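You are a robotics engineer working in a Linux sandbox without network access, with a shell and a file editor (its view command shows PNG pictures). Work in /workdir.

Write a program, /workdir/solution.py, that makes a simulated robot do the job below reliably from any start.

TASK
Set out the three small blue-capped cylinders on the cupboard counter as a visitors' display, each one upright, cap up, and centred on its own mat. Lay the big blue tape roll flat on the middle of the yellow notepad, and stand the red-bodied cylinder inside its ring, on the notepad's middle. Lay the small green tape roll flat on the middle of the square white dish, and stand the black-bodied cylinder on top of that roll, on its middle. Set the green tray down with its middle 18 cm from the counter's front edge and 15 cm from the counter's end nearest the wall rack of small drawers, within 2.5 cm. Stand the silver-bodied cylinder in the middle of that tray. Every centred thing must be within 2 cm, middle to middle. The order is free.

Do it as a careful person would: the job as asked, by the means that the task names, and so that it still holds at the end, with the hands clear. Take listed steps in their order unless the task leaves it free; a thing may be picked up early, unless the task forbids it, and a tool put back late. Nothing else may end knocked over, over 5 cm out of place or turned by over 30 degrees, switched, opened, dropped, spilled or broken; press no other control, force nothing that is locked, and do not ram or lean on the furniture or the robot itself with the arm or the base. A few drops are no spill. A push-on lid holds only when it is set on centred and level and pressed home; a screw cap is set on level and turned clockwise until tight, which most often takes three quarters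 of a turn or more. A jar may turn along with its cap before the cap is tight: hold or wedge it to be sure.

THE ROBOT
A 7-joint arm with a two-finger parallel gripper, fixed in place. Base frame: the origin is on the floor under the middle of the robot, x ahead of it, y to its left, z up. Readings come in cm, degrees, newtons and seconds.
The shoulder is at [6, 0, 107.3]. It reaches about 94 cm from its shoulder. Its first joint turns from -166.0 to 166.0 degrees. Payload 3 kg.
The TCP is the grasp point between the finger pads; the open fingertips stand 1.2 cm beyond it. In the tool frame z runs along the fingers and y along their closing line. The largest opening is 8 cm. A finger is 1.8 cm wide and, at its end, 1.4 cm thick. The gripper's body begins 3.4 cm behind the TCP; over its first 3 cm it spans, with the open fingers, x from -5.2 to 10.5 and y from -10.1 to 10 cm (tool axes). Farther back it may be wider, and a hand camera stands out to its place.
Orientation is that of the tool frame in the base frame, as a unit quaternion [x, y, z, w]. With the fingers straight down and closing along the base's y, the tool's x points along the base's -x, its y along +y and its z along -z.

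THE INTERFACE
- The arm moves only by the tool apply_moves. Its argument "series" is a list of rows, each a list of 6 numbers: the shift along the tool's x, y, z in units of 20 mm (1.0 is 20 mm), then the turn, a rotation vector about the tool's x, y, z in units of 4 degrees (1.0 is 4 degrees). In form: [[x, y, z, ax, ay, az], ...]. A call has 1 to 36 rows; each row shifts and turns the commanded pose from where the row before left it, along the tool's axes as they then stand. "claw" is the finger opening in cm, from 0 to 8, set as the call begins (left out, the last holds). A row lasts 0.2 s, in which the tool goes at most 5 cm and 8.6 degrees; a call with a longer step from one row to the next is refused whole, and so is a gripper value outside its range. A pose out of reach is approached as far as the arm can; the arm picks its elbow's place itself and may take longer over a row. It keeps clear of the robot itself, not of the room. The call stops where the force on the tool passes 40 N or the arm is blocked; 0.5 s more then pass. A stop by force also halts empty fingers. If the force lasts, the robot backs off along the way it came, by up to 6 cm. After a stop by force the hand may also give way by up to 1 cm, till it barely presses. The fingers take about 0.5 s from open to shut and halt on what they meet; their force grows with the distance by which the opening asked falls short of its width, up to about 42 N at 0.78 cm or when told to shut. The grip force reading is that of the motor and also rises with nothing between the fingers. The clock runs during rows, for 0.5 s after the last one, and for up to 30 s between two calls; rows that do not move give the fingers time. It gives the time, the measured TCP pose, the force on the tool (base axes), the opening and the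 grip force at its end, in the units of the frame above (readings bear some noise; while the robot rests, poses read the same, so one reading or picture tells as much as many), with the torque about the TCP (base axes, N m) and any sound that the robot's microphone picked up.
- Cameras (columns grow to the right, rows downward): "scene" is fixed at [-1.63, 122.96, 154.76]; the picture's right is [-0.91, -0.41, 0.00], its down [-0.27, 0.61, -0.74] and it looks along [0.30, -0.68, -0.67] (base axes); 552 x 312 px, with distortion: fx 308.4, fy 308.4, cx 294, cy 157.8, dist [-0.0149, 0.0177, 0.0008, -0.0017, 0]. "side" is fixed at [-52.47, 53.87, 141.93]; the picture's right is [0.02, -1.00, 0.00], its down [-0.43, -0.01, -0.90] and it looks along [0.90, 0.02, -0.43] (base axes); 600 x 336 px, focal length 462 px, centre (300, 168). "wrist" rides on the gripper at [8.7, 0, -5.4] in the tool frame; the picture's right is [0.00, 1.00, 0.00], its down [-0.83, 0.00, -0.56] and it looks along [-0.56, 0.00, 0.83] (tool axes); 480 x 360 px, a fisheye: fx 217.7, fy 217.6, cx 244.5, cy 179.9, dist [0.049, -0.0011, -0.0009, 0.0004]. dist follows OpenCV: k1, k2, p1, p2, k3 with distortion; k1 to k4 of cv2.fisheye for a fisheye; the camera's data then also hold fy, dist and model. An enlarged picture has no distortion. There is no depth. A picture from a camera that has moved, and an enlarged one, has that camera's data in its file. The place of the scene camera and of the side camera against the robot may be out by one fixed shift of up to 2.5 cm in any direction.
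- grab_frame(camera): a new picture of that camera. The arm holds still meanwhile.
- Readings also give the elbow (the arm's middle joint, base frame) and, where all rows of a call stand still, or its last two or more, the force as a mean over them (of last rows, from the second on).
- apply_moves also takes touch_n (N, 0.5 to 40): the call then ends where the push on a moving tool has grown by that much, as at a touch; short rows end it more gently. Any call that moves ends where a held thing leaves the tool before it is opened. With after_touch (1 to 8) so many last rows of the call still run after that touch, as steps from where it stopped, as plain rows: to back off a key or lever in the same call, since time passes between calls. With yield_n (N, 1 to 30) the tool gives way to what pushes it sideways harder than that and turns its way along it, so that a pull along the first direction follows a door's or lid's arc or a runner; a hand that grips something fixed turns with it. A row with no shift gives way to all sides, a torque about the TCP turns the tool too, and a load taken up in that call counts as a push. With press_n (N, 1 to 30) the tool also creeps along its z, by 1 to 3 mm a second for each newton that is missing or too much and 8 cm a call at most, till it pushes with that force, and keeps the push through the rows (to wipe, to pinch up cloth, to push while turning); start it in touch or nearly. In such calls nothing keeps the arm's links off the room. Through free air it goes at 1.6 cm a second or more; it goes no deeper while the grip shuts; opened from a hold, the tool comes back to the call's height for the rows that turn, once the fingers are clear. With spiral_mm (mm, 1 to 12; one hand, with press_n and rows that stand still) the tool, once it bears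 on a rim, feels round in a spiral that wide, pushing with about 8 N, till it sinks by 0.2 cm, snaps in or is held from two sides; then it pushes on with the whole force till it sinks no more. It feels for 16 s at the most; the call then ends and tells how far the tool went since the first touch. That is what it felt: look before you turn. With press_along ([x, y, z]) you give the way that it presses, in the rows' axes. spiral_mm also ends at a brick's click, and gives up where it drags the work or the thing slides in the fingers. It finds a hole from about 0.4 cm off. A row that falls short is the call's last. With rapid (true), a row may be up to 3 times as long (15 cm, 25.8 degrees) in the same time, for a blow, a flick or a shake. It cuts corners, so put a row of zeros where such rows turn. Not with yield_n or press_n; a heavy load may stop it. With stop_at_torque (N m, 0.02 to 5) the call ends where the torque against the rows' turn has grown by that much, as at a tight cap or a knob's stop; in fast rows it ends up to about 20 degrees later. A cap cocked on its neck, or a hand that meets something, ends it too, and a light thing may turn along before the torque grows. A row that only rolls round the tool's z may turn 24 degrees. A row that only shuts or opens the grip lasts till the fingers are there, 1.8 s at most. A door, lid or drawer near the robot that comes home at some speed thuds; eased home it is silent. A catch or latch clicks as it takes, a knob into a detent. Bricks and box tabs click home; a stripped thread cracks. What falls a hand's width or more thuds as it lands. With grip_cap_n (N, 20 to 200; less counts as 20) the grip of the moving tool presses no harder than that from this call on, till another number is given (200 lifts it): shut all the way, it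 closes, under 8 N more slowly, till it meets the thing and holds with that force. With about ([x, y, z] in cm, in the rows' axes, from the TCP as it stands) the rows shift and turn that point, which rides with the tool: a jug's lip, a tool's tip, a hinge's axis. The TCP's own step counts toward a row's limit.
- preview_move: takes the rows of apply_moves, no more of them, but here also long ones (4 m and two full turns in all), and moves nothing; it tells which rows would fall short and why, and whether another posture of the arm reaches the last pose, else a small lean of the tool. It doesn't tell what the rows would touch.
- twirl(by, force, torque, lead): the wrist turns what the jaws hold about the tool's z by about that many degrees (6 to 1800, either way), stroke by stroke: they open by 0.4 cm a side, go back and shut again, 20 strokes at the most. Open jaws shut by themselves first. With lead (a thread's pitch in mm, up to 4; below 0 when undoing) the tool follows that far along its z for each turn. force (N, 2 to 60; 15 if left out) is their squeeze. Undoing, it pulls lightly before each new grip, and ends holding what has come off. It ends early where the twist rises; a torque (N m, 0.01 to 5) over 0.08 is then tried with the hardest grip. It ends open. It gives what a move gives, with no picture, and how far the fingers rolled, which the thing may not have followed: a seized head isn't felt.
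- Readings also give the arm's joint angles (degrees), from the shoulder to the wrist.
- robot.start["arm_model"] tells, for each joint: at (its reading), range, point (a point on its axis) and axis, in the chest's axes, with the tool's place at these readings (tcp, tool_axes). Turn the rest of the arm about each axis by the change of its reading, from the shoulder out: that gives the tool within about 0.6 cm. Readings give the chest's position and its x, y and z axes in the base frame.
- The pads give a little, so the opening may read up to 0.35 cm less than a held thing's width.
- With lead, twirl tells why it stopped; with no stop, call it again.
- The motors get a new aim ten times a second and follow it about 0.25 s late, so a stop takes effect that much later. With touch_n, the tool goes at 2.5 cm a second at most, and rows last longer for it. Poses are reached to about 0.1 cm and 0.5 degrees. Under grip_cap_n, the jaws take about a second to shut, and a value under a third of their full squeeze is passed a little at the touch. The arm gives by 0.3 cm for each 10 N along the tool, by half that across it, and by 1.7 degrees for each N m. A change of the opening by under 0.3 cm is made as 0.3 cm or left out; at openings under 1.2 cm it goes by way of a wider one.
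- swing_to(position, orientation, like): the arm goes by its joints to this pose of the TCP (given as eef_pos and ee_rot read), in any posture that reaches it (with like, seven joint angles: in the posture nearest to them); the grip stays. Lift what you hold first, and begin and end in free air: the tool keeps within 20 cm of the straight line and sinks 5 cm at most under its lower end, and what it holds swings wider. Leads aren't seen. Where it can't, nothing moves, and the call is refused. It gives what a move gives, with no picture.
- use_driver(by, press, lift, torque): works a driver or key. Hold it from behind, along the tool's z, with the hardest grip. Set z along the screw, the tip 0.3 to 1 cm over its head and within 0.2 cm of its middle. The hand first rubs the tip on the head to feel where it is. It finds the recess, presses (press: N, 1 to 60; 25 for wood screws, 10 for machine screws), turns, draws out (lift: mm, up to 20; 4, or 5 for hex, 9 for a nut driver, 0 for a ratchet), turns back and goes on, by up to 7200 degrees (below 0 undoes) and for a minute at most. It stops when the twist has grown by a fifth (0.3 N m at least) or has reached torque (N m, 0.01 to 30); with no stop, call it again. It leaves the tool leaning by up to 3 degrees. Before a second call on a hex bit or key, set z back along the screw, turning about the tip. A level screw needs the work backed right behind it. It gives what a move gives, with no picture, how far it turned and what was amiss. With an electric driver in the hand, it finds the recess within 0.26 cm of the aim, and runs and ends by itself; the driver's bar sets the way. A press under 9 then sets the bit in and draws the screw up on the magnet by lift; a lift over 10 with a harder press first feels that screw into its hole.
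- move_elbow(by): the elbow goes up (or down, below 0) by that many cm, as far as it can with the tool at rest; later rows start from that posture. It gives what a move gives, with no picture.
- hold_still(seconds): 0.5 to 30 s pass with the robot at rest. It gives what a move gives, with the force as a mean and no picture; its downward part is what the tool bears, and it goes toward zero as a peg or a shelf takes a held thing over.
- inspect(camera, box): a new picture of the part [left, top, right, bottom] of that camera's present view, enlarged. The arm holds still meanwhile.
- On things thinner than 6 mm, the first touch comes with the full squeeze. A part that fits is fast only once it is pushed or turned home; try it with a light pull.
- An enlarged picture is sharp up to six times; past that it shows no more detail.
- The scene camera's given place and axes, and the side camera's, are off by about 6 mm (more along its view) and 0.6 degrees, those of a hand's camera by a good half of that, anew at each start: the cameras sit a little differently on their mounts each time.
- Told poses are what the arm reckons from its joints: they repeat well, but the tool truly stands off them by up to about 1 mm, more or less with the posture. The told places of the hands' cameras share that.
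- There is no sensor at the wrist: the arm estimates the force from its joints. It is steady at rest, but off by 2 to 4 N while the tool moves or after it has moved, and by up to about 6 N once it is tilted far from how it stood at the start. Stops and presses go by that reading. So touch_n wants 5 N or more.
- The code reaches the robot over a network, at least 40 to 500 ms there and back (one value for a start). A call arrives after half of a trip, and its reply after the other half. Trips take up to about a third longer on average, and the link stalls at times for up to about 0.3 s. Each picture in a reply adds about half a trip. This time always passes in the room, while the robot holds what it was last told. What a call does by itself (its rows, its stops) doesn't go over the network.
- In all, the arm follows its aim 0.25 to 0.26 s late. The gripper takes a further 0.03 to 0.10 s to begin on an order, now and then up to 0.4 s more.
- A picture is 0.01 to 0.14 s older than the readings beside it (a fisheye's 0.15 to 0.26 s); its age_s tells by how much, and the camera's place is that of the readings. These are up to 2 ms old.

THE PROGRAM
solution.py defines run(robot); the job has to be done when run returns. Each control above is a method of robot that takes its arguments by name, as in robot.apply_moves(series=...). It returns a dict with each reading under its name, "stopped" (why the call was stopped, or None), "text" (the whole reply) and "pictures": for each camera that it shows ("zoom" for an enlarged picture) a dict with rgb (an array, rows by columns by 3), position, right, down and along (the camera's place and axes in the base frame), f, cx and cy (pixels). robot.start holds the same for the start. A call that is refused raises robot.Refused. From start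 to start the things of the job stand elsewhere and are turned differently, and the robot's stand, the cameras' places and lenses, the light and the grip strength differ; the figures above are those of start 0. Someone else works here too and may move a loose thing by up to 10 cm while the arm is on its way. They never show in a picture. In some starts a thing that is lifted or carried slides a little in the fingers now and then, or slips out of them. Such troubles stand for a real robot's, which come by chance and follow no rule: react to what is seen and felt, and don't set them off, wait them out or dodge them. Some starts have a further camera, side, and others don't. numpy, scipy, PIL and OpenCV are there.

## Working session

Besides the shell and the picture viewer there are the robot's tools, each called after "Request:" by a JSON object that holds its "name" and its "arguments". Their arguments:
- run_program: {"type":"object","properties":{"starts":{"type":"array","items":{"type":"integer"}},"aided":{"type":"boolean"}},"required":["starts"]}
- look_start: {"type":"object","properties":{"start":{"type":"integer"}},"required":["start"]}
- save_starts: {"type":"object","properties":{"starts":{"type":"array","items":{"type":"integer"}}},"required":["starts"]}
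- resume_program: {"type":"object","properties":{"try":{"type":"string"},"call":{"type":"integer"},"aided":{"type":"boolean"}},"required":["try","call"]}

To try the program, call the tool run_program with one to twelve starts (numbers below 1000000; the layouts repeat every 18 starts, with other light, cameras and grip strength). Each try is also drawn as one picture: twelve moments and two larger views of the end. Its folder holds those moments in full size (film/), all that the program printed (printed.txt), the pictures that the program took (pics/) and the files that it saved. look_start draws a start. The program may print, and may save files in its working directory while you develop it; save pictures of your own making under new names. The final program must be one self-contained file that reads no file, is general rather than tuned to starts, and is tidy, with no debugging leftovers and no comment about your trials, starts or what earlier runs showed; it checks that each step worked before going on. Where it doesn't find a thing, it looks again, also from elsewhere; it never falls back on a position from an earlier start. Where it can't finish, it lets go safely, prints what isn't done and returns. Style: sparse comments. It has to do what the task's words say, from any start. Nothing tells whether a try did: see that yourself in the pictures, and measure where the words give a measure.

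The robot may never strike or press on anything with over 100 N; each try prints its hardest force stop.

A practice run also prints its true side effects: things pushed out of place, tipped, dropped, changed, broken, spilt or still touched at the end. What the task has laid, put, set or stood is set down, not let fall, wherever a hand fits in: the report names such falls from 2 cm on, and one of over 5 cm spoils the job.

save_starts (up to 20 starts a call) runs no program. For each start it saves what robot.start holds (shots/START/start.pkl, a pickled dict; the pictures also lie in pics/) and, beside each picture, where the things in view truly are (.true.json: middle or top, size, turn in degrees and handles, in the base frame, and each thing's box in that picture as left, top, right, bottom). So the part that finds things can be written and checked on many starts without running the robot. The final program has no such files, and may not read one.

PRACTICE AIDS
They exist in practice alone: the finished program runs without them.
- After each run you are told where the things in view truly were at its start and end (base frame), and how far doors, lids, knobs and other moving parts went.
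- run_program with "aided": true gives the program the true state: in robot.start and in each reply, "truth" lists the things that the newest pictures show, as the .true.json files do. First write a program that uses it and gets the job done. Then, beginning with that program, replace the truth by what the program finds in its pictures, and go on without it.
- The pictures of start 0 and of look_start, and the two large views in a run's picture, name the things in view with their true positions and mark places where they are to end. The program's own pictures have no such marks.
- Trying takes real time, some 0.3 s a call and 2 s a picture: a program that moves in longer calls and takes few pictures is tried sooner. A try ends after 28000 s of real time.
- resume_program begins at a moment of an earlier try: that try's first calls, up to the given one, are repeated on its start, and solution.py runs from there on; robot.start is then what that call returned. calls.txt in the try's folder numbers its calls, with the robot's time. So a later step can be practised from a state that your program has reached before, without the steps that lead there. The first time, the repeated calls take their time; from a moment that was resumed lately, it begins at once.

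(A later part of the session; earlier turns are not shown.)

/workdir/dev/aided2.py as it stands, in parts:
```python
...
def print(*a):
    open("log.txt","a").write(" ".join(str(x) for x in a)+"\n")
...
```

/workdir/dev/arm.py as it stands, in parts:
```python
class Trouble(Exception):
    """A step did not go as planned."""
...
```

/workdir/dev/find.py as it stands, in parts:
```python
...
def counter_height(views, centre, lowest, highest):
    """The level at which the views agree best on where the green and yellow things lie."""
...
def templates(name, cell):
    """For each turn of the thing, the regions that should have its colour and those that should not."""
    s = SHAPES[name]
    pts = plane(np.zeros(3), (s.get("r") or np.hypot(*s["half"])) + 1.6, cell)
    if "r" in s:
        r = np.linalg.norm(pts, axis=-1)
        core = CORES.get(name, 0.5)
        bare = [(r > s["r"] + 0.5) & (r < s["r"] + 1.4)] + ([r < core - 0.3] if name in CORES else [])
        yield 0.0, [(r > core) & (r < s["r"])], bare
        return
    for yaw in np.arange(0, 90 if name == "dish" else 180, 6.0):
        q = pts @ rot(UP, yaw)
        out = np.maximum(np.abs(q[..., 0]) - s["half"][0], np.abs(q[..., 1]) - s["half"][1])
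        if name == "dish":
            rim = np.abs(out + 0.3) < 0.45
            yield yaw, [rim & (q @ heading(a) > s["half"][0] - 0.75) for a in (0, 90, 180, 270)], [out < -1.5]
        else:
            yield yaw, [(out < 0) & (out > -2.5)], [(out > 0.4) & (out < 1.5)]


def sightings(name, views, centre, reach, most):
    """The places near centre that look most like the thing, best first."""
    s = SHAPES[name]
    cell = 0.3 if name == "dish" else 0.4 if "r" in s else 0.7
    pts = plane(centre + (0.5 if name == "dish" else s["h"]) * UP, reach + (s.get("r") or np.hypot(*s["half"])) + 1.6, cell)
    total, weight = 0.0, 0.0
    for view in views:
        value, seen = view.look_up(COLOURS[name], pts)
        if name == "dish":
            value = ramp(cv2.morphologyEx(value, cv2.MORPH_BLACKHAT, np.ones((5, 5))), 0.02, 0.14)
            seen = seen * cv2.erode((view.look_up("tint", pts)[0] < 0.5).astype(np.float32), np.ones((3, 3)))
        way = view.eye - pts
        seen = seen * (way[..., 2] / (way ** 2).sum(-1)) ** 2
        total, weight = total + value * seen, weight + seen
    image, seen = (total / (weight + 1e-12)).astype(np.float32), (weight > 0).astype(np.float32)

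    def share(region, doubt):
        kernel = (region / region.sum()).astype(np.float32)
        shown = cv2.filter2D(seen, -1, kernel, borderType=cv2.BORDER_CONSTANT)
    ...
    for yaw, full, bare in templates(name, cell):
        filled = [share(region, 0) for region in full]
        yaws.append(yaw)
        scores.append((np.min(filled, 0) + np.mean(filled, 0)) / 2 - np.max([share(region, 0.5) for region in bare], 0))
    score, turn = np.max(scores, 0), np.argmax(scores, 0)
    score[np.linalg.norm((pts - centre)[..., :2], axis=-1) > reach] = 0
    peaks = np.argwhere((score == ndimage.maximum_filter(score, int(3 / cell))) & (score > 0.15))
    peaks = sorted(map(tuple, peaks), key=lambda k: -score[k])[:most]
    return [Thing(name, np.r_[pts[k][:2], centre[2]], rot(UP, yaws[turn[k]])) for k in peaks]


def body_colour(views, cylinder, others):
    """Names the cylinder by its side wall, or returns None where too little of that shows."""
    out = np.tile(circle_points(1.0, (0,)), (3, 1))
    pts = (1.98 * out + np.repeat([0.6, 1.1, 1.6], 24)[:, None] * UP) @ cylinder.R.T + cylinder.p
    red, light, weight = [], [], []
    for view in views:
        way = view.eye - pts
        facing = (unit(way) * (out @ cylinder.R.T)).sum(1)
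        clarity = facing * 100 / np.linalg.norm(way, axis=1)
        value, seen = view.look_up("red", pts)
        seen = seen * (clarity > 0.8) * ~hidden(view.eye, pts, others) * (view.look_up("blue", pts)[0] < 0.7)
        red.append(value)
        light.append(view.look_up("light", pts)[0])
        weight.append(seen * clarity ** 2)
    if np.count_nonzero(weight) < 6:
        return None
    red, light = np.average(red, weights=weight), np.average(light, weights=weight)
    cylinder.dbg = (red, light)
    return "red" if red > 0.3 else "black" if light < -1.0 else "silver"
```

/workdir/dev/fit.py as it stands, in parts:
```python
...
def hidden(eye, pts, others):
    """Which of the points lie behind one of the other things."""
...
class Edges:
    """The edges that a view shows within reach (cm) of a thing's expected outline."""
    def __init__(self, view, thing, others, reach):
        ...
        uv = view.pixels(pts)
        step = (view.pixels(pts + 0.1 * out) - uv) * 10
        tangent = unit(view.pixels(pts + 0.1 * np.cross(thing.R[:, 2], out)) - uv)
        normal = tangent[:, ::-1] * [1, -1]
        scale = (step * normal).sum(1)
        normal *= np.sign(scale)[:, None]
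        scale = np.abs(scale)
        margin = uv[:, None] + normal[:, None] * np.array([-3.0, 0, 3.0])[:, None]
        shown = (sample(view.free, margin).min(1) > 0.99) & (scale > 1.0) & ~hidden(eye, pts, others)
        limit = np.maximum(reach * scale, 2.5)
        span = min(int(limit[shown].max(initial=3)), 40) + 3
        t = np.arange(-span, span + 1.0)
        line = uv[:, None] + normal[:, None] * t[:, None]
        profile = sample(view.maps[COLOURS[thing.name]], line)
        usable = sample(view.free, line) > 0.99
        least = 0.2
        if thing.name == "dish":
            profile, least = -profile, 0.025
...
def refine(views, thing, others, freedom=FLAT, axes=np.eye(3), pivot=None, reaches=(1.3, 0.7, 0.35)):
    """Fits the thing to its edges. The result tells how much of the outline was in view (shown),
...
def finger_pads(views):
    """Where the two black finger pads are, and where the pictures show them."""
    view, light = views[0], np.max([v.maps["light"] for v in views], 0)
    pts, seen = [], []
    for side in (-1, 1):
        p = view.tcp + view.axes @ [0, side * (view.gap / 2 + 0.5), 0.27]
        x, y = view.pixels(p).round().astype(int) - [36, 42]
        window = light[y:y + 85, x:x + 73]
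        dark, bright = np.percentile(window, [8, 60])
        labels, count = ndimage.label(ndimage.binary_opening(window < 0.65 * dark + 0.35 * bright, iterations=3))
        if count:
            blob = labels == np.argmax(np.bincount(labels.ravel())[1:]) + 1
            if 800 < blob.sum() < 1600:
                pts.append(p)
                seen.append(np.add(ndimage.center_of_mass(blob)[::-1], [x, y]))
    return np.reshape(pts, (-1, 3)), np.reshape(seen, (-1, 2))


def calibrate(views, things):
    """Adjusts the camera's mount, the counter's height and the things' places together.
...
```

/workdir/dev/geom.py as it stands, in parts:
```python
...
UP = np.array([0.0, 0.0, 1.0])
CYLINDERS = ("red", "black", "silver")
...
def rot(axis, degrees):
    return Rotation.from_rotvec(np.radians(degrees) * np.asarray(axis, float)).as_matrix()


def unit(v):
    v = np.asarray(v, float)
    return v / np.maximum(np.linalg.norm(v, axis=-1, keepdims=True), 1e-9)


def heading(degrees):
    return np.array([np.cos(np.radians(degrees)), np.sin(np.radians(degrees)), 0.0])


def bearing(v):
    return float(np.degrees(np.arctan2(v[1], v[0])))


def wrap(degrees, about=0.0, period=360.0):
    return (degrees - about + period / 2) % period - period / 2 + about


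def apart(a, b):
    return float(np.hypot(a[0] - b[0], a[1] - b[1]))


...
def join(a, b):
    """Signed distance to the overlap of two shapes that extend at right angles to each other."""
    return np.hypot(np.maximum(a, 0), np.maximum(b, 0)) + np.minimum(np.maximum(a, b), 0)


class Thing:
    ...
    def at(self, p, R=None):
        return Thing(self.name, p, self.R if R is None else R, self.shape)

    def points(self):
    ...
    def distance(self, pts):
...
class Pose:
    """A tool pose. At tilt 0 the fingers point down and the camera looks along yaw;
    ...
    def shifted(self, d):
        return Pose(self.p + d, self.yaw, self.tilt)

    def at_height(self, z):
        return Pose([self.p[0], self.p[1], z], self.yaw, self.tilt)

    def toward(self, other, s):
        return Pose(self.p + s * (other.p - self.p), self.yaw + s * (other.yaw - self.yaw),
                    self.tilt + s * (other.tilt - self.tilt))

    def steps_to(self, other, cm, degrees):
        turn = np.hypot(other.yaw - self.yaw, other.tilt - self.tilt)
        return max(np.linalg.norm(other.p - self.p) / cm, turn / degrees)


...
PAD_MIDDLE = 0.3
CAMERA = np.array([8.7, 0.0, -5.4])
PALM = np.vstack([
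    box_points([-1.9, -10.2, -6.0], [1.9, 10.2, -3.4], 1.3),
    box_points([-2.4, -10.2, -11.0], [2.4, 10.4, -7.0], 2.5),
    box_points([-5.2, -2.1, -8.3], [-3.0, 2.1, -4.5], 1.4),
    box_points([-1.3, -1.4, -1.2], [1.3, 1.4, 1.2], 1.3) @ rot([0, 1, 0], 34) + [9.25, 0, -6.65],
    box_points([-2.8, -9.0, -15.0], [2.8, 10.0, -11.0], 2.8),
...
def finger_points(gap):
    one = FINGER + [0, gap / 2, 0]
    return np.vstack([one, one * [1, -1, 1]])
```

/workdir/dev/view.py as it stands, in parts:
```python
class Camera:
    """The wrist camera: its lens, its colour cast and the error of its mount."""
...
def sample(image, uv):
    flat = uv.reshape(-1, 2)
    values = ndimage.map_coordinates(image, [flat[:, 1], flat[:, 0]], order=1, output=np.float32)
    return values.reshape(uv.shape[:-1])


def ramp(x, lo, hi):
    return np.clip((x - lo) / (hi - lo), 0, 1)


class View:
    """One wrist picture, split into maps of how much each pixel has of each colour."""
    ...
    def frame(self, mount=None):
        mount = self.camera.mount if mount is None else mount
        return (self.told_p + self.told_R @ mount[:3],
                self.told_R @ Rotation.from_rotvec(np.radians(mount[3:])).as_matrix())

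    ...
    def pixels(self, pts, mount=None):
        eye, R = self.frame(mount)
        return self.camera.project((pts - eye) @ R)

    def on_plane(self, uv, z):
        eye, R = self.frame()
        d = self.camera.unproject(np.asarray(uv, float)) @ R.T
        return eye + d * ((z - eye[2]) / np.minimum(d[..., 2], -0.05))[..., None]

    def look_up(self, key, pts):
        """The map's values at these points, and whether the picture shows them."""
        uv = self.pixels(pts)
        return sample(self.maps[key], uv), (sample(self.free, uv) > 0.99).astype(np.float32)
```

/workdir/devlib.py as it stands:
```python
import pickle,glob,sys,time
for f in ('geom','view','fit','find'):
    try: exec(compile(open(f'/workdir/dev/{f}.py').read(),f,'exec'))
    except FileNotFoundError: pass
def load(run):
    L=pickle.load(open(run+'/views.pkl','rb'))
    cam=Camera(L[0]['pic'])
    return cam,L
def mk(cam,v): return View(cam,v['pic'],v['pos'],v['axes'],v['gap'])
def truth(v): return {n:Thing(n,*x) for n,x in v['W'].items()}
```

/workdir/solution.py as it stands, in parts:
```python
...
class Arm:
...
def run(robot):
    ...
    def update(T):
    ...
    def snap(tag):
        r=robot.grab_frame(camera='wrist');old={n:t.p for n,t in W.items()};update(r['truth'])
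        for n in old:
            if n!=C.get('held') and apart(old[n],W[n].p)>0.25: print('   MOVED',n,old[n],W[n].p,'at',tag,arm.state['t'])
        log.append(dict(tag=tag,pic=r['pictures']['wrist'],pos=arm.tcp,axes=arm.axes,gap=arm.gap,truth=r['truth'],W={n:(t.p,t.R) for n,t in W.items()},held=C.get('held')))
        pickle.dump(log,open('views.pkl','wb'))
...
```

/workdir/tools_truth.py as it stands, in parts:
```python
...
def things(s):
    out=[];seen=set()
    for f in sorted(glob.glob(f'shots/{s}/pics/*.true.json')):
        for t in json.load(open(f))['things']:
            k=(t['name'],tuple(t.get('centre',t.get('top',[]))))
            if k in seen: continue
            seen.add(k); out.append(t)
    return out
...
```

View /workdir/pics/a.png

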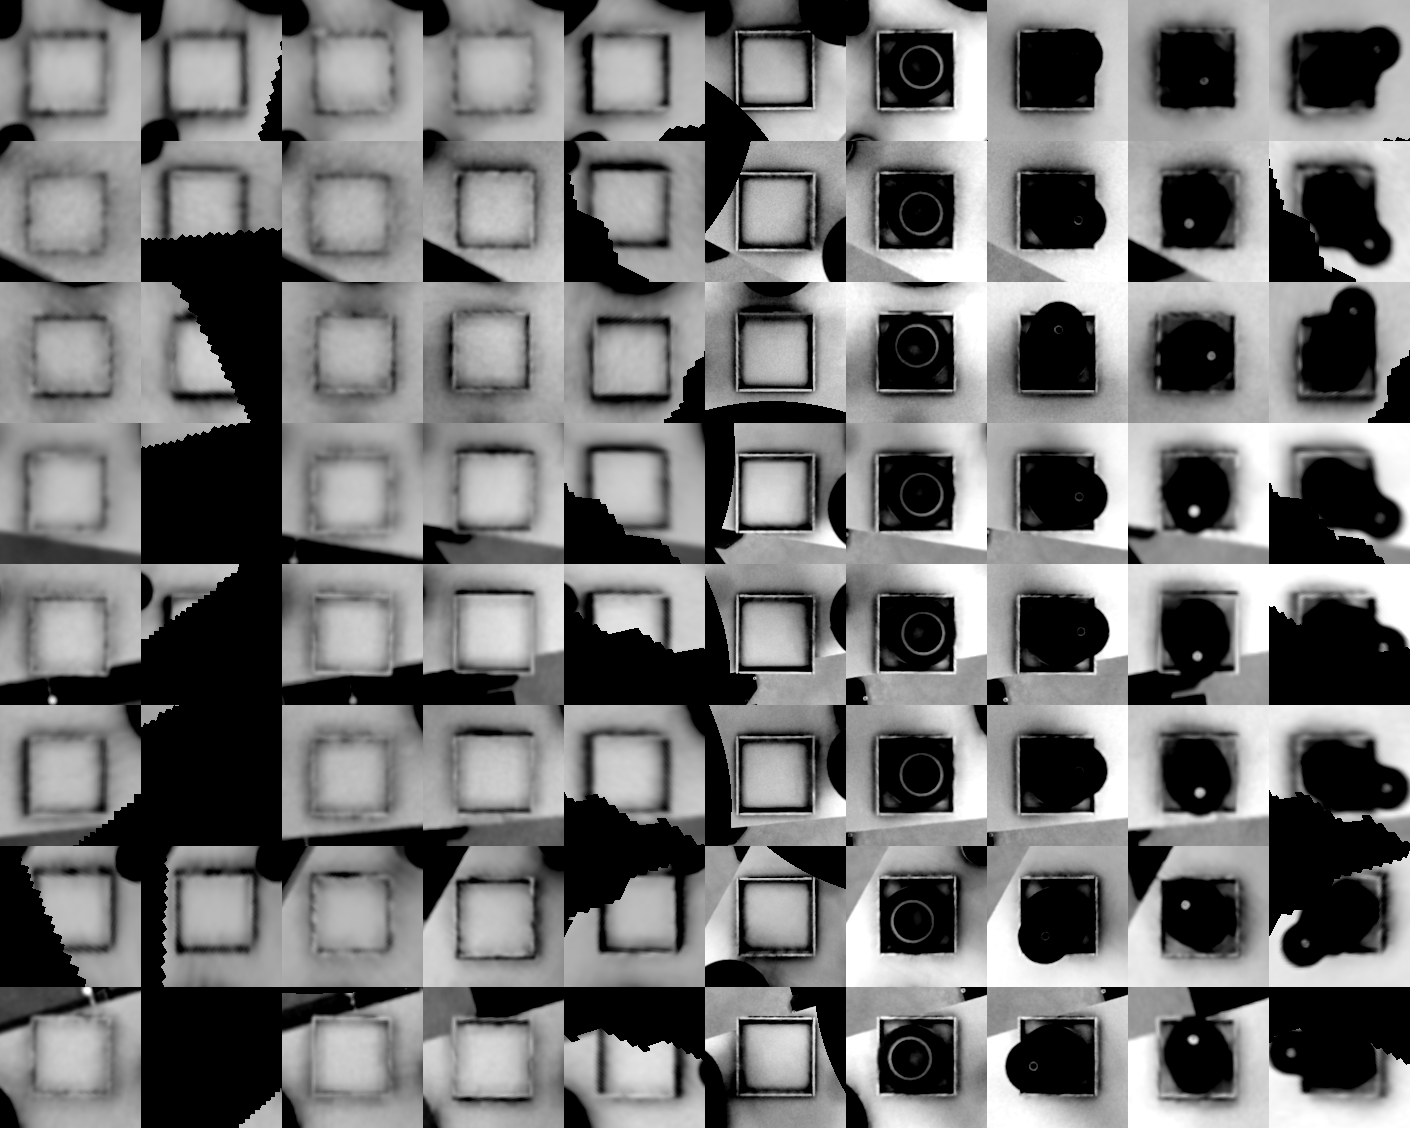

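```bash
cd /workdir && python - <<'E'
s=open('dev/find.py').read()
s=s.replace('''            value = ramp(cv2.morphologyEx(value, cv2.MORPH_BLACKHAT, np.ones((5, 5))), 0.02, 0.14)
''','''            value = ramp(cv2.dilate(cv2.blur(value * seen - 3 * (1 - seen), (4, 4)), np.ones((13, 13))) - value, 0.02, 0.14)
''').replace("rim = np.abs(out + 0.3) < 0.45","rim = np.abs(out + 0.25) < 0.5").replace("[out < -1.5]","[out < -1.7]")
s=s.replace("    return [Thing(name, np.r_","    sightings.dbg=[score[k] for k in peaks]\n    return [Thing(name, np.r_")
open('dev/find.py','w').write(s)
s=open('dev/fit.py').read()
s=s.replace('''        shown = (sample(view.free, margin).min(1) > 0.99) & (scale > 1.0) & ~hidden(eye, pts, others)
''','''        clear = scale > (6.5 if thing.name == "dish" else 1.0)
        shown = clear & (sample(view.free, margin).min(1) > 0.99) & ~hidden(eye, pts, others)
''')
open('dev/fit.py','w').write(s)
E
cat > t_find.py <<'E'
exec(open('devlib.py').read())
np.set_printoptions(precision=2,suppress=True,linewidth=200)
mounts=pickle.load(open('mounts.pkl','rb'))
for run in mounts:
    cam,L=load(run);cam.mount=mounts[run];V=[mk(cam,v) for v in L[:5]];T=truth(L[4]);out=[]
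    for views,c0,reach in ((V,np.r_[T['pad'].p[:2]*0.75,89.5],60),(V[:3],np.r_[T['pad'].p[:2]*0.75,89.5],60),([mk(cam,L[7])],T['dish'].p+[5,4,0],14)):
        c=sightings('dish',views,c0,reach,3)
        out.append(' '.join('%s%.2f'%('*%.1f,%.0f:'%(apart(x.p,T['dish'].p),wrap(x.yaw-T['dish'].yaw,0,90)) if apart(x.p,T['dish'].p)<2 else '',s) for x,s in zip(c,sightings.dbg)))
    print(run[5:],' | '.join(out))
    o=[]
    for n in CYLINDERS:
        o.append('%s %s %s'%(n,body_colour(V,T[n],[t for t in T.values() if t.name!=n]),np.array(T[n].dbg)))
        single=[]
        for l in L:
            W=truth(l)
            if l['held']==n: continue
            if body_colour([mk(cam,l)],W[n],[t for t in W.values() if t.name!=n]): single.append(W[n].dbg)
        o.append('%d %s %s;'%(len(single),np.min(single,0),np.max(single,0)))
    print('     ',*o)
E
time python t_find.py
```

```text
005_start5 *0.3,-2:0.82 0.50 0.44 | *0.3,-2:0.80 0.53 0.45 | *0.5,-2:0.73 0.53 0.30
      red red [ 0.99 -0.55] 17 [ 0.8  -1.09] [ 1.   -0.43]; black black [ 0.   -1.45] 19 [ 0.   -1.78] [ 0.   -1.07]; silver silver [ 0.  -0.3] 10 [ 0.   -0.68] [ 0.   -0.21];
006_start18 *0.1,0:0.79 0.47 0.45 | *0.2,0:0.81 0.55 0.45 | *0.4,6:0.72 0.42 0.37
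      red red [ 0.98 -0.63] 18 [ 0.91 -1.06] [ 1.   -0.46]; black black [ 0.   -1.44] 17 [ 0.   -1.69] [ 0.   -1.12]; silver silver [ 0.   -0.37] 12 [ 0.   -0.68] [ 0.   -0.25];
006_start19 *0.2,-3:0.78 0.46 0.44 | *0.1,-9:0.82 0.47 0.45 | *0.2,15:0.66 0.36 0.35
      red red [ 0.99 -0.65] 17 [ 0.96 -1.06] [ 1.   -0.47]; black black [ 0.   -1.52] 18 [ 0.   -1.84] [ 0.  -1.2]; silver silver [ 0.   -0.39] 11 [ 0.   -0.69] [ 0.   -0.25];
006_start20 *0.2,0:0.84 0.53 0.45 | *0.1,-12:0.83 0.53 0.49 | *0.3,-12:0.64 0.40 0.38
      red red [ 0.97 -0.65] 15 [ 0.91 -1.08] [ 1.   -0.45]; black black [ 0.   -1.43] 21 [ 0.   -1.84] [ 0.   -1.08]; silver silver [ 0.   -0.43] 8 [ 0.   -0.68] [ 0.   -0.31];
006_start22 *0.2,2:0.83 0.48 0.47 | *0.2,-10:0.80 0.57 0.46 | *0.3,-4:0.56 0.33 0.33
      red red [ 1.   -0.65] 18 [ 0.99 -1.08] [ 1.   -0.46]; black black [ 0.   -1.58] 17 [ 0.   -1.85] [ 0.   -1.23]; silver silver [ 0.   -0.44] 10 [ 0.   -0.71] [ 0.   -0.18];
006_start24 *0.3,-0:0.85 0.57 0.52 | *0.3,-6:0.85 0.52 0.45 | *0.4,-0:0.67 0.43 0.35
      red red [ 0.97 -0.63] 16 [ 0.9  -1.12] [ 1.   -0.52]; black black [ 0.   -1.43] 18 [ 0.  -1.7] [ 0.   -1.15]; silver silver [ 0.  -0.4] 10 [ 0.   -0.67] [ 0.   -0.23];
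006_start26 *0.3,-4:0.80 0.46 0.46 | *0.3,-4:0.78 0.46 0.44 | *0.5,-4:0.69 0.40 0.35
      red red [ 0.99 -0.68] 19 [ 0.97 -1.21] [ 1.   -0.45]; black black [ 0.   -1.57] 20 [ 0.  -1.8] [ 0.   -1.18]; silver silver [ 0.   -0.35] 11 [ 0.   -0.65] [ 0.   -0.26];
006_start27 *0.0,7:0.84 0.46 0.45 | *0.4,7:0.85 0.43 0.43 | *0.4,-17:0.55 0.42 0.33
      red red [ 0.99 -0.66] 18 [ 0.94 -1.08] [ 1.   -0.45]; black black [ 0.   -1.46] 23 [ 0.   -1.74] [ 0.   -1.13]; silver silver [ 0.   -0.45] 10 [ 0.  -0.9] [ 0.   -0.14];
006_start28 *0.2,1:0.78 0.61 0.45 | *0.5,1:0.81 0.58 0.45 | *0.2,13:0.65 0.36 0.35
      red red [ 1.   -0.66] 15 [ 0.86 -0.95] [ 1.   -0.48]; black black [ 0.   -1.56] 22 [ 0.   -1.74] [ 0.   -1.18]; silver silver [ 0.  -0.3] 12 [ 0.   -0.72] [ 0.   -0.18];
007_start25 *0.2,1:0.78 0.52 0.50 | *0.2,1:0.82 0.50 0.46 | *0.2,19:0.67 0.41 0.31
      red red [ 0.99 -0.69] 17 [ 0.98 -1.13] [ 1.   -0.45]; black black [ 0.   -1.59] 17 [ 0.   -1.79] [ 0.   -1.22]; silver silver [ 0.   -0.42] 10 [ 0.   -0.72] [ 0.  -0.3];
real	1m4.165s
user	1m4.225s
sys	0m0.332s
```

```bash
cd /workdir && cat >> dev/find.py <<'E'


def light_drop(views, pts, outward):
    """How much darker it gets across each point, where the views agree; 0 where none shows it."""
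    drops = []
    for view in views:
        (inner, a), (outer, b) = (view.look_up("light", pts + d * outward) for d in (-0.5, 0.5))
        plain = view.look_up("tint", pts - 1.0 * outward)[0] < 0.5
        drops.append(np.where(a * b > 0, np.clip((inner - outer) / 0.25, -0.5, 1) * plain, np.nan))
    drops = np.array(drops)
    count = np.isfinite(drops).sum(0)
    return (np.nansum(drops, 0) / np.maximum(count, 1) + np.where(count, np.nan_to_num(drops, nan=9).min(0), 0)) / 2


def peak(t, score):
    """The middle of the highest hump of score."""
    top = np.argmax(score)
    weight = np.maximum(score - 0.6 * score[top], 0) * (np.abs(t - t[top]) < 1.3)
    return float(t @ weight / weight.sum()) if weight.any() else float(t[top])


def front_edge(views, things, shoulder, z, angles):
    """The long edge between the robot and the things: a point on it, and the heading into the counter."""
    spots = np.array([t.p for t in things])
    best = (0.0, None, None)
    for angle in angles:
        inward, along = heading(angle), heading(angle + 90)
        depths = np.arange(shoulder @ inward + 8, (spots @ inward).min() - 1, 0.3)
        if len(depths):
            line = np.arange((spots @ along).min() - 25, (spots @ along).max() + 25, 1.5)[:, None] * along + z * UP
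            score = light_drop(views, line + depths[:, None, None] * inward, -inward).sum(1)
            if score.max() > best[0]:
                best = (score.max(), peak(depths, score) * inward + z * UP, angle)
    if best[0] < 15:
        raise Trouble("the counter's front edge was not found")
    return best[1:]


def counter_end(views, things, edge, inward, outward):
    """The front corner of the counter that lies along outward from the things."""
    t = max((thing.p - edge) @ outward for thing in things) + np.arange(1, 60, 0.25)
    corners = edge + t[:, None] * outward
    end = light_drop(views, corners[:, None] + np.arange(1.5, 25)[:, None] * inward, outward).mean(1)
    front = [light_drop(views, corners[:, None] + side * np.arange(1.0, 7)[:, None] * outward, -inward).mean(1)
             for side in (-1, 1)]
    score = end * ramp(front[0] - front[1], -0.2, 0.3)
    if score.max() < 0.15:
        raise Trouble("an end of the counter was not found")
    counter_end.dbg=score.max()
    return edge + peak(t, score) * outward


def drawer_rack(views, corner, inward, along, length):
    """Finds the rack by its row of four black knobs."""
    cell, spacing = 0.47, 20
    face = (corner + np.arange(-20, length + 20, cell)[None, :, None] * along
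            + np.arange(6, 50, cell)[:, None, None] * UP)
    best = (0.0, None)
    for depth in np.arange(25, 70, 0.75):
        pts, blobs = face + depth * inward, []
        for view in views:
            light, seen = view.look_up("light", pts)
            blob = ramp(cv2.morphologyEx(light, cv2.MORPH_BLACKHAT, np.ones((9, 9))), 0.1, 0.7) * (light < -0.7)
            blobs.append(np.where(seen > 0, cv2.blur(blob, (3, 3)), 9))
        blobs = np.sort(blobs, 0)
        knob = np.where(blobs[1] < 9, blobs[0], 0)
        row = sum(np.sqrt(knob[:, i * spacing:knob.shape[1] - (3 - i) * spacing]) for i in range(4)) / 4
        if row.max() > best[0]:
            best = (row.max(), pts[np.unravel_index(np.argmax(row), row.shape)] + 1.5 * spacing * cell * along)
    drawer_rack.dbg=best
    if best[0] < 0.4:
        raise Trouble("the wall rack was not found")
    return Thing("rack", best[1] + 7.7 * inward - 3.0 * UP, rot(UP, bearing(inward)))
E
python - <<'E'
s=open('/workdir/devlib.py').read()
s=s.replace("('geom','view','fit','find')","('geom','arm','view','fit','find')")
s+='''def cframe(L):
    for l in L:
        for t in l['truth']:
            if t['name']=='cupboard counter':
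                a=wrap(t['yaw']+180);u,v=heading(a),heading(a+90);return np.array(t['top'])-22*u-46*v,u,v,a
'''
open('/workdir/devlib.py','w').write(s)
E
cat > t_edge.py <<'E'
exec(open('devlib.py').read())
np.set_printoptions(precision=2,suppress=True,linewidth=200)
mounts=pickle.load(open('mounts.pkl','rb'))
for run in mounts:
    cam,L=load(run);V=[mk(cam,v) for v in L[:5]];T=truth(L[4]);th=[t for t in T.values() if t.name!='dish'];o,u,v,a=cframe(L);S=np.array([6,0,107.3]);cf=lambda p:np.array([(p-o)@u,(p-o)@v,p[2]-o[2]])
    t=time.time();az=bearing(T['pad'].p-S)
    e,an=front_edge(V[:3],th,S,89.5,az+np.arange(-60,60,1.5));t1=time.time()-t
    c=[counter_end(V[:3],th,e,heading(an),heading(an+s)) for s in(-90,90)]
    out='coarse %.1f %s %s %.1fs'%(an-a,cf(c[0])[:2],cf(c[1])[:2],t1)
    cam.mount=mounts[run]
    e,an=front_edge(V,th,S,89.5,an+np.arange(-3,3,.25))
    c=[]
    for s in(-90,90): c.append(counter_end(V,th,e,heading(an),heading(an+s)));out+=' %.2f'%counter_end.dbg
    t=time.time();r=drawer_rack(V,c[0],heading(an),heading(an+90),92)
    print(run[5:],out,'| fine %.2f'%(an-a),cf(c[0])[:2],cf(c[1])[:2],'rack %.2f'%drawer_rack.dbg[0],cf(drawer_rack.dbg[1]),'%.1fs'%(time.time()-t))
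E
python t_edge.py
```

```text
005_start5 coarse -0.1 [0.09 0.35] [ 0.25 92.32] 0.4s 0.49 0.61 | fine -0.10 [0.18 0.11] [ 0.35 92.15] rack 0.49 [46.95  5.87 24.8 ] 0.8s
006_start18 coarse -0.5 [-0.31  0.07] [ 0.44 92.2 ] 0.3s 0.57 0.81 | fine -0.22 [0.22 0.12] [ 0.58 91.95] rack 0.74 [46.32 25.06 24.8 ] 0.7s
006_start19 coarse -0.7 [-0.31  0.71] [ 0.81 92.58] 0.2s 0.72 0.86 | fine 0.05 [0.6  0.07] [ 0.52 91.87] rack 0.74 [46.58 24.76 24.8 ] 0.8s
006_start20 coarse -0.4 [-0.62 -0.28] [ 0.05 92.13] 0.3s 0.54 0.69 | fine -0.17 [0.31 0.01] [ 0.58 91.86] rack 1.00 [46.39 24.99 24.8 ] 0.8s
006_start22 coarse 0.5 [ 0.55 -0.25] [-0.25 91.75] 0.2s 0.67 0.90 | fine 0.00 [0.41 0.06] [ 0.4  91.87] rack 0.98 [45.66 25.18 24.8 ] 0.8s
006_start24 coarse -0.3 [-0.32 -0.09] [ 0.22 91.84] 0.2s 0.59 0.86 | fine -0.09 [0.36 0.04] [ 0.5  91.93] rack 0.72 [45.64 15.69 24.8 ] 0.8s
006_start26 coarse 0.2 [ 0.33 -0.01] [ 0.08 91.45] 0.4s 0.65 0.86 | fine -0.09 [0.27 0.02] [ 0.41 91.71] rack 0.68 [47.04 15.2  24.33] 0.7s
006_start27 coarse 0.6 [0.69 0.16] [-0.2 91.7] 0.2s 0.65 0.94 | fine 0.31 [0.66 0.08] [ 0.17 91.88] rack 1.00 [45.78 24.97 24.8 ] 0.8s
006_start28 coarse -0.1 [-0.22 -0.06] [-0.05 91.55] 0.4s 0.84 0.87 | fine -0.10 [-0.23  0.11] [-0.07 91.98] rack 0.74 [45.81 25.15 24.8 ] 0.9s
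007_start25 coarse -0.8 [-0.47  0.16] [ 0.76 92.74] 0.3s 0.67 0.79 | fine -0.26 [0.21 0.02] [ 0.63 91.83] rack 0.66 [46.33 24.93 24.33] 0.7s
```

```bash
cd /workdir && cat >> dev/find.py <<'E'


class Counter:
    """The counter top: u runs in from the front edge, v along it from the end nearest the rack."""

    def __init__(self, corners, inward, rack=None):
        near, far = sorted(corners, key=lambda c: apart(c, rack.p)) if rack else corners
        self.corner, self.inward, self.along = near, inward, unit(far - near)
        self.length, self.z, self.rack = apart(near, far), near[2], rack
        self.depth = self.place(rack.p)[0] + rack.shape["half"][0] if rack else 60.0
        self.grid = self.point(*np.meshgrid(np.arange(0, self.depth, 0.5), np.arange(0, self.length, 0.5), indexing="ij"))
        self.covered, self.clutter = np.zeros(self.grid.shape[:2], np.float32), []

    def point(self, u, v, h=0.0):
        return self.corner + np.multiply.outer(u, self.inward) + np.multiply.outer(v, self.along) + h * UP

    def place(self, p):
        return (p - self.corner) @ self.inward, (p - self.corner) @ self.along

    def margin(self, p):
        u, v = self.place(p)
        return np.minimum(np.minimum(u, self.depth - u), np.minimum(v, self.length - v))

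    def cover(self, thing):
        """The area in square cm of cloth, paper and the like that lies under the thing."""
        return 0.25 * float(self.covered[thing.distance(self.grid + (thing.p[2] - self.z + 0.1) * UP) < 0.3].sum())

    def map_clutter(self, views, things):
        """Notes what else lies on the counter, and carves boxes out of the views for what stands up."""
        levels = np.arange(1.5, 12, 1.5)
        pts = self.grid + np.r_[0.1, levels][:, None, None, None] * UP
        votes, shown, marks = 0, 0, 0
        for view in views:
            free = view.free.copy()
            for thing in things:
                hull = cv2.convexHull(view.pixels(thing.points()).round().astype(np.int32))
                cv2.fillConvexPoly(free, hull, 0)
                cv2.polylines(free, [hull], True, 0, 5)
            uv = view.pixels(pts)
            seen = sample(free, uv) > 0.99
            votes = votes + seen * (sample(np.maximum(view.maps["green"], view.maps["warm"]), uv) > 0.4)
            shown = shown + seen
            light, tinted = sample(view.maps["light"], uv[0]), sample(view.maps["tint"], uv[0]) > 0.5
            plain = (seen[0] & ~tinted).astype(np.float32)
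            usual = cv2.GaussianBlur(light * plain, (0, 0), 14) / (cv2.GaussianBlur(plain, (0, 0), 14) + 1e-6)
            marks = marks + seen[0] * (tinted | (light > usual + 0.06))
        self.covered = ndimage.binary_opening(marks > 0.6 * np.maximum(shown[0], 1), iterations=2).astype(np.float32)
        solid = np.cumprod((votes[1:] >= 2) & (votes[1:] == shown[1:]), 0)
        labels, count = ndimage.label(ndimage.binary_opening(solid[0]))
        self.clutter = []
        for i in range(1, count + 1):
            middle, size, turn = cv2.minAreaRect(self.grid[labels == i][:, :2].astype(np.float32))
            shape = dict(half=np.array(size) / 2 + 0.5, h=levels[solid[:, labels == i].sum(0).max() - 1] + 1.0)
            self.clutter.append(Thing("clutter", [*middle, self.z], rot(UP, turn), shape))
E
cat > t_clut.py <<'E'
exec(open('devlib.py').read())
np.set_printoptions(precision=1,suppress=True,linewidth=200)
mounts=pickle.load(open('mounts.pkl','rb'));ims=[]
for run in mounts:
    cam,L=load(run);V=[mk(cam,v) for v in L[:5]];T=truth(L[4]);o,u,v,a=cframe(L);cam.mount=mounts[run]
    C=Counter([o,o+92*v],u);t=time.time();C.map_clutter(V,list(T.values()))
    print(run,[(np.array(C.place(c.p)),2*c.shape['half'],c.shape['h']) for c in C.clutter],'%.1f'%(time.time()-t))
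    ims.append(np.pad(C.covered*255,2,constant_values=128))
cv2.imwrite('pics/a.png',np.vstack([np.hstack(ims[:5]),np.hstack(ims[5:])]).astype(np.uint8))
E
python t_clut.py
```

```text
runs/005_start5 [(array([15.1, 80.9]), array([ 7.9, 12.9]), np.float64(8.5)), (array([51.5,  4.8]), array([9. , 3.5]), np.float64(10.0))] 0.1
runs/006_start18 [(array([15.1, 81.2]), array([ 8., 12.]), np.float64(8.5)), (array([52.,  5.]), array([8., 4.]), np.float64(10.0))] 0.1
runs/006_start19 [(array([15.2, 81.2]), array([ 7.9, 12.2]), np.float64(10.0)), (array([51.5,  5. ]), array([9., 4.]), np.float64(10.0))] 0.1
runs/006_start20 [(array([15.2, 81.1]), array([ 7.2, 12.2]), np.float64(10.0)), (array([52.,  5.]), array([9.1, 4.3]), np.float64(10.0))] 0.1
runs/006_start22 [(array([15. , 81.2]), array([12.3,  8.2]), np.float64(10.0)), (array([51.5,  5. ]), array([9., 4.]), np.float64(10.0))] 0.1
runs/006_start24 [(array([14.9, 81.2]), array([12.1,  8.1]), np.float64(11.5)), (array([51.5,  5. ]), array([4., 8.]), np.float64(10.0))] 0.1
runs/006_start26 [(array([14.9, 81.1]), array([ 8.1, 12.1]), np.float64(8.5)), (array([51.5,  4.8]), array([9. , 3.5]), np.float64(10.0))] 0.1
runs/006_start27 [(array([15. , 81.3]), array([12.2,  7.9]), np.float64(11.5)), (array([51.8,  5. ]), array([4. , 7.5]), np.float64(10.0))] 0.1
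runs/006_start28 [(array([14.8, 81.1]), array([ 8.7, 12.9]), np.float64(11.5)), (array([51.8,  5. ]), array([8.5, 4. ]), np.float64(10.0))] 0.1
runs/007_start25 [(array([15., 81.]), array([ 8., 12.]), np.float64(8.5)), (array([51.8,  5. ]), array([8.5, 4. ]), np.float64(10.0))] 0.1
```

View /workdir/pics/a.png

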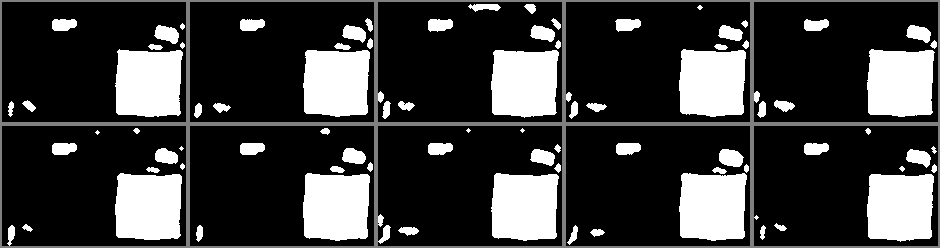

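```bash
cd /workdir && python - <<'E'
s=open('dev/find.py').read()
import re
s=re.sub(r"\n *\w+\.dbg ?=.*","",s)
i=s.index("        self.covered = ndimage.binary_opening(marks")
s=s[:i]+'''        marked = ndimage.binary_opening(marks > 0.6 * np.maximum(shown[0], 1), iterations=2)
        self.covered = ndimage.binary_dilation(marked, iterations=3)
        solid = np.cumprod((votes[1:] >= 2) & (votes[1:] == shown[1:]), 0)
        for layer, level in zip(solid[::2], levels[::2]):
            labels, count = ndimage.label(ndimage.binary_opening(layer))
            for i in range(1, count + 1):
                middle, size, turn = cv2.minAreaRect(self.grid[labels == i][:, :2].astype(np.float32))
                shape = dict(half=np.array(size) / 2 + 0.5, h=level + 2.5)
                self.clutter.append(Thing("clutter", [*middle, self.z], rot(UP, turn), shape))
'''
s=s.replace("self.covered, self.clutter = np.zeros(self.grid.shape[:2], np.float32), []","self.covered, self.clutter = np.zeros(self.grid.shape[:2], bool), []")
s=s.replace('''        return 0.25 * float(self.covered[thing.distance(self.grid + (thing.p[2] - self.z + 0.1) * UP) < 0.3].sum())''',
'''        return 0.25 * np.count_nonzero(thing.distance(self.grid[self.covered] + (thing.p[2] - self.z + 0.1) * UP) < 0.5)''')
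s=s.replace('''    return "red" if red > 0.3 else "black" if light < -1.0 else "silver"''','''    return "red" if red > 0.4 else "black" if light < -0.95 else "silver"''')
open('dev/find.py','w').write(s)
E
cat > dev/arm.py <<'E'


class Trouble(Exception):
    """A step did not go as planned."""


class Arm:
    def __init__(self, robot):
        self.robot = robot
        self.state = robot.start
        self.shoulder = np.array(robot.start["chest position"]) + robot.start["arm_model"]["point"][0]
        self.pose = self.measured()

    @property
    def tcp(self):
        return np.array(self.state["eef_pos"], float)

    @property
    def axes(self):
        return Rotation.from_quat(self.state["ee_rot"]).as_matrix()

    @property
    def gap(self):
        return float(self.state["finger_gap"])

    def measured(self):
        R = self.axes
        yaw = wrap(bearing(R[:, 1]) - 90, self.azimuth(self.tcp) + 45)
        return Pose(self.tcp, yaw, -np.degrees(np.arctan2(R[:, 2] @ heading(yaw), -R[2, 2])))

    def azimuth(self, p):
        return bearing(p - self.shoulder)

    def polar(self, radius, azimuth, rise):
        return self.shoulder + radius * heading(azimuth) + rise * UP

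    def strain(self, pose):
        """How awkward the pose is for the arm; infinite out of reach."""
        flange = pose.p - 20.7 * pose.R[:, 2] - self.shoulder
        along = flange @ pose.R[:, 2]
        stretch = np.hypot(along, np.sqrt(max(flange @ flange - along ** 2, 0.0)) - 8.8)
        inside = min(apart(flange, [0, 0]) - 21, apart(pose.p, self.shoulder) - 23)
        roll = pose.yaw - self.azimuth(pose.p)
        if stretch > 69 or inside < 0 or not -100 <= roll <= 200:
            return np.inf
        sideways = abs(pose.tilt * np.sin(np.radians(roll)))
        return float(ramp(stretch, 63, 69) + ramp(-inside, -6, 0) + ramp(abs(roll - 50), 115, 150) / 2 + (sideways / 12) ** 2)

    def call(self, control, **arguments):
        try:
            self.state = getattr(self.robot, control)(**arguments)
        except self.robot.Refused as refusal:
            raise Trouble(f"{control} was refused: {refusal}") from None
        return self.state["stopped"]

    def move(self, path, pace=3.0, **options):
        """Follows the poses at about pace cm a row. Returns why it stopped short, or None."""
        rows, p, R, last = [], self.tcp, self.axes, self.pose
        for goal in path:
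            count = int(np.ceil(1.3 * last.steps_to(goal, pace, min(7.5, 4.0 * pace)))) + 1
            for t in np.arange(1, count + 1) / count:
                pose = last.toward(goal, 0.45 * t + 0.55 * t * t * (3 - 2 * t))
                turn = Rotation.from_matrix(R.T @ pose.R).as_rotvec(degrees=True)
                parts = int(max(np.linalg.norm(turn) / 8.3, np.linalg.norm(pose.p - p) / 4.8)) + 1
                for _ in range(parts):
                    rows.append([float(x) for x in np.r_[(pose.p - p) @ R / 2, turn / 4] / parts])
                    R = R @ Rotation.from_rotvec(turn / parts, degrees=True).as_matrix()
                p = pose.p
            last = goal
        rows += [[0.0] * 6] * 2
        stopped = None
        while rows and not stopped:
            stopped, rows = self.call("apply_moves", series=rows[:36], **options), rows[36:]
            self.pose = self.measured()
        if not stopped and self.pose.steps_to(last, 0.7, 3.0) > 1:
            stopped = "it fell short"
        if not stopped:
            self.pose = last
        return stopped

    def grip(self, gap):
        self.call("apply_moves", series=[[0.0] * 6] * 4, claw=float(np.clip(gap, 0, 8)))

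    @property
    def twisted(self):
        return abs(self.state["joint angles"][2]) > 30

    def untwist(self):
        joints, azimuth = self.state["joint angles"], self.azimuth(self.tcp)
        like = [azimuth, joints[1], 0.0, joints[3], 0.0, joints[5], azimuth - self.pose.yaw]
        self.call("swing_to", position=self.state["eef_pos"], orientation=self.state["ee_rot"], like=like)
        self.pose = self.measured()
E
cat > dev/scene.py <<'E'


# Each of these can lie on the ones before it.
LAYERS = ("pad", "tray", "dish", "ring", "roll") + CYLINDERS
LABELS = dict(pad="notepad", tray="green tray", dish="white dish", ring="blue tape roll", roll="green tape roll",
              red="red cylinder", black="black cylinder", silver="silver cylinder")


def convincing(fit):
    return fit.shown >= 0.25 and fit.agree >= 0.7 and fit.spread < 0.35


class Scene:
    """What is known of the counter, the things on it and the load in the hand (in the tool frame)."""

    def __init__(self, arm):
        self.arm = arm
        self.camera = self.counter = self.z = self.load = None
        self.things, self.last_seen = {}, {}

    @property
    def missing(self):
        return [name for name in LAYERS if name not in self.things and not (self.load and self.load.name == name)]

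    def lose(self, name):
        self.last_seen[name] = self.things.pop(name)

    def carried(self):
        return self.load.at(self.arm.tcp + self.arm.axes @ self.load.p, self.arm.axes @ self.load.R)

    def others(self, name):
        return ([thing for thing in self.things.values() if thing.name != name]
                + (self.counter.clutter if self.counter else []) + ([self.carried()] if self.load else []))

    def look(self):
        self.arm.call("grab_frame", camera="wrist")
        picture = self.arm.state["pictures"]["wrist"]
        self.camera = self.camera or Camera(picture)
        return View(self.camera, picture, self.arm.tcp, self.arm.axes, self.arm.gap)

    def bearer(self, thing):
        """The name of what the thing rests on (None for the counter) and the height of that surface."""
        best = (None, self.z)
        for name in LAYERS[:min(LAYERS.index(thing.name), LAYERS.index("red"))]:
            if name in self.things:
                other = self.things[name]
                s, q = other.shape, ((thing.p - other.p) @ other.R)[:2]
                if "r" in s:
                    over = thing.name in CYLINDERS and (s["hole"] if name == "ring" else -1) < np.hypot(*q) < s["r"]
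                else:
                    over = (np.abs(q) < s["half"]).all()
                height = other.p[2] + s.get("floor", s["h"])
                if over and height > best[1]:
                    best = (name, height)
        return best

    def fitted(self, seed, views):
        thing = seed
        for _ in range(2):
            level = self.bearer(thing)[1]
            thing = refine(views, thing.at([*thing.p[:2], level], rot(UP, thing.yaw)), self.others(thing.name))
            if abs(self.bearer(thing)[1] - level) < 0.05:
                break
        return thing

    def is_right_one(self, thing, views):
        if thing.name not in CYLINDERS:
            return True
        others = self.others(thing.name)
        if any(other.name in CYLINDERS and np.linalg.norm(other.p - thing.p) < 2.5 for other in others):
            return False
        colour = body_colour(views, thing, others)
        if len(set(self.missing) & set(CYLINDERS)) > 1:
            return colour == thing.name
        return colour is None or (colour == "red") == (thing.name == "red")

    def search(self, name, views, centre, reach):
        """Looks for a missing thing within reach (cm) of centre."""
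        seeds = sightings(name, views, np.r_[centre[:2], self.z], reach, 6 if name in CYLINDERS else 3)
        roll = self.things.get("roll")
        if roll and apart(roll.p, centre) < reach and (name == "dish" or name in CYLINDERS):
            seeds += [Thing(name, roll.p, rot(UP, yaw)) for yaw in ((0, 45) if name == "dish" else (0,))]
        for seed in seeds:
            turns = (0, -15, 15) if name == "dish" else (0,)
            thing = max((self.fitted(seed.at(seed.p, rot(UP, turn) @ seed.R), views) for turn in turns),
                        key=lambda fit: fit.agree - 0.05 * fit.misfit)
            if convincing(thing) and self.is_right_one(thing, views):
                self.things[name] = thing
                return True
        return False

    def check(self, view, needed=(), watched=None):
        """Brings the things in view up to date. The needed ones have to be measured; the watched
        one only has to be where it was."""
        for name in LAYERS:
            thing = self.things.get(name)
            if thing and (name in needed or name == watched or apart(thing.p, view.eye) < 32):
                fit = self.fitted(thing, [view])
                if convincing(fit):
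                    if name in needed or apart(fit.p, thing.p) > (0.4 if name == watched else 1.2):
                        self.things[name] = fit
                    continue
                edges = Edges(view, thing, self.others(name), 0.5)
                shown = edges.shown.sum()
                gone = shown > (0.2 if name == watched else 0.6) * len(edges.shown) and edges.agree.sum() < 0.4 * shown
                if gone or name in needed:
                    self.lose(name)
            if name in self.missing and name in self.last_seen and apart(self.last_seen[name].p, view.eye) < 40:
                self.search(name, [view], self.last_seen[name].p, 15)

    def measure_load(self, view):
        """Finds how the load lies in the fingers now."""
        tcp, axes = self.arm.tcp, self.arm.axes
        for reaches in ((0.8, 0.5, 0.3), (2.0, 1.2, 0.6, 0.3)):
            fit = refine([view], self.carried(), [], (1.0, 0.15, 1.0, 1.5, 8, 1.5), axes, tcp, reaches)
            if fit.shown > 0.15 and fit.agree > 0.6:
                self.load = fit.at((fit.p - tcp) @ axes, axes.T @ fit.R)
                return True
        return False

    def risk(self, pose, gap, load=None, skip=None):
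        """How tight the pose is for the hand and its load; infinite where they would touch something."""
        cost = self.arm.strain(pose)
        if cost == np.inf:
            return cost
        pts = np.vstack([PALM, finger_points(gap)] + ([load.points()] if load else [])) @ pose.R.T + pose.p
        counter = self.counter
        rooms = [counter.depth - counter.place(pts)[0].max() - 2.5, pts[:, 2].min() - self.z,
                 counter.rack.distance(pts[pts[:, 2] > counter.rack.p[2] - 8]).min(initial=9) - 2.0]
        for thing in list(self.things.values()) + counter.clutter:
            low = pts[pts[:, 2] < thing.top + 1.5]
            if thing.name != skip and len(low):
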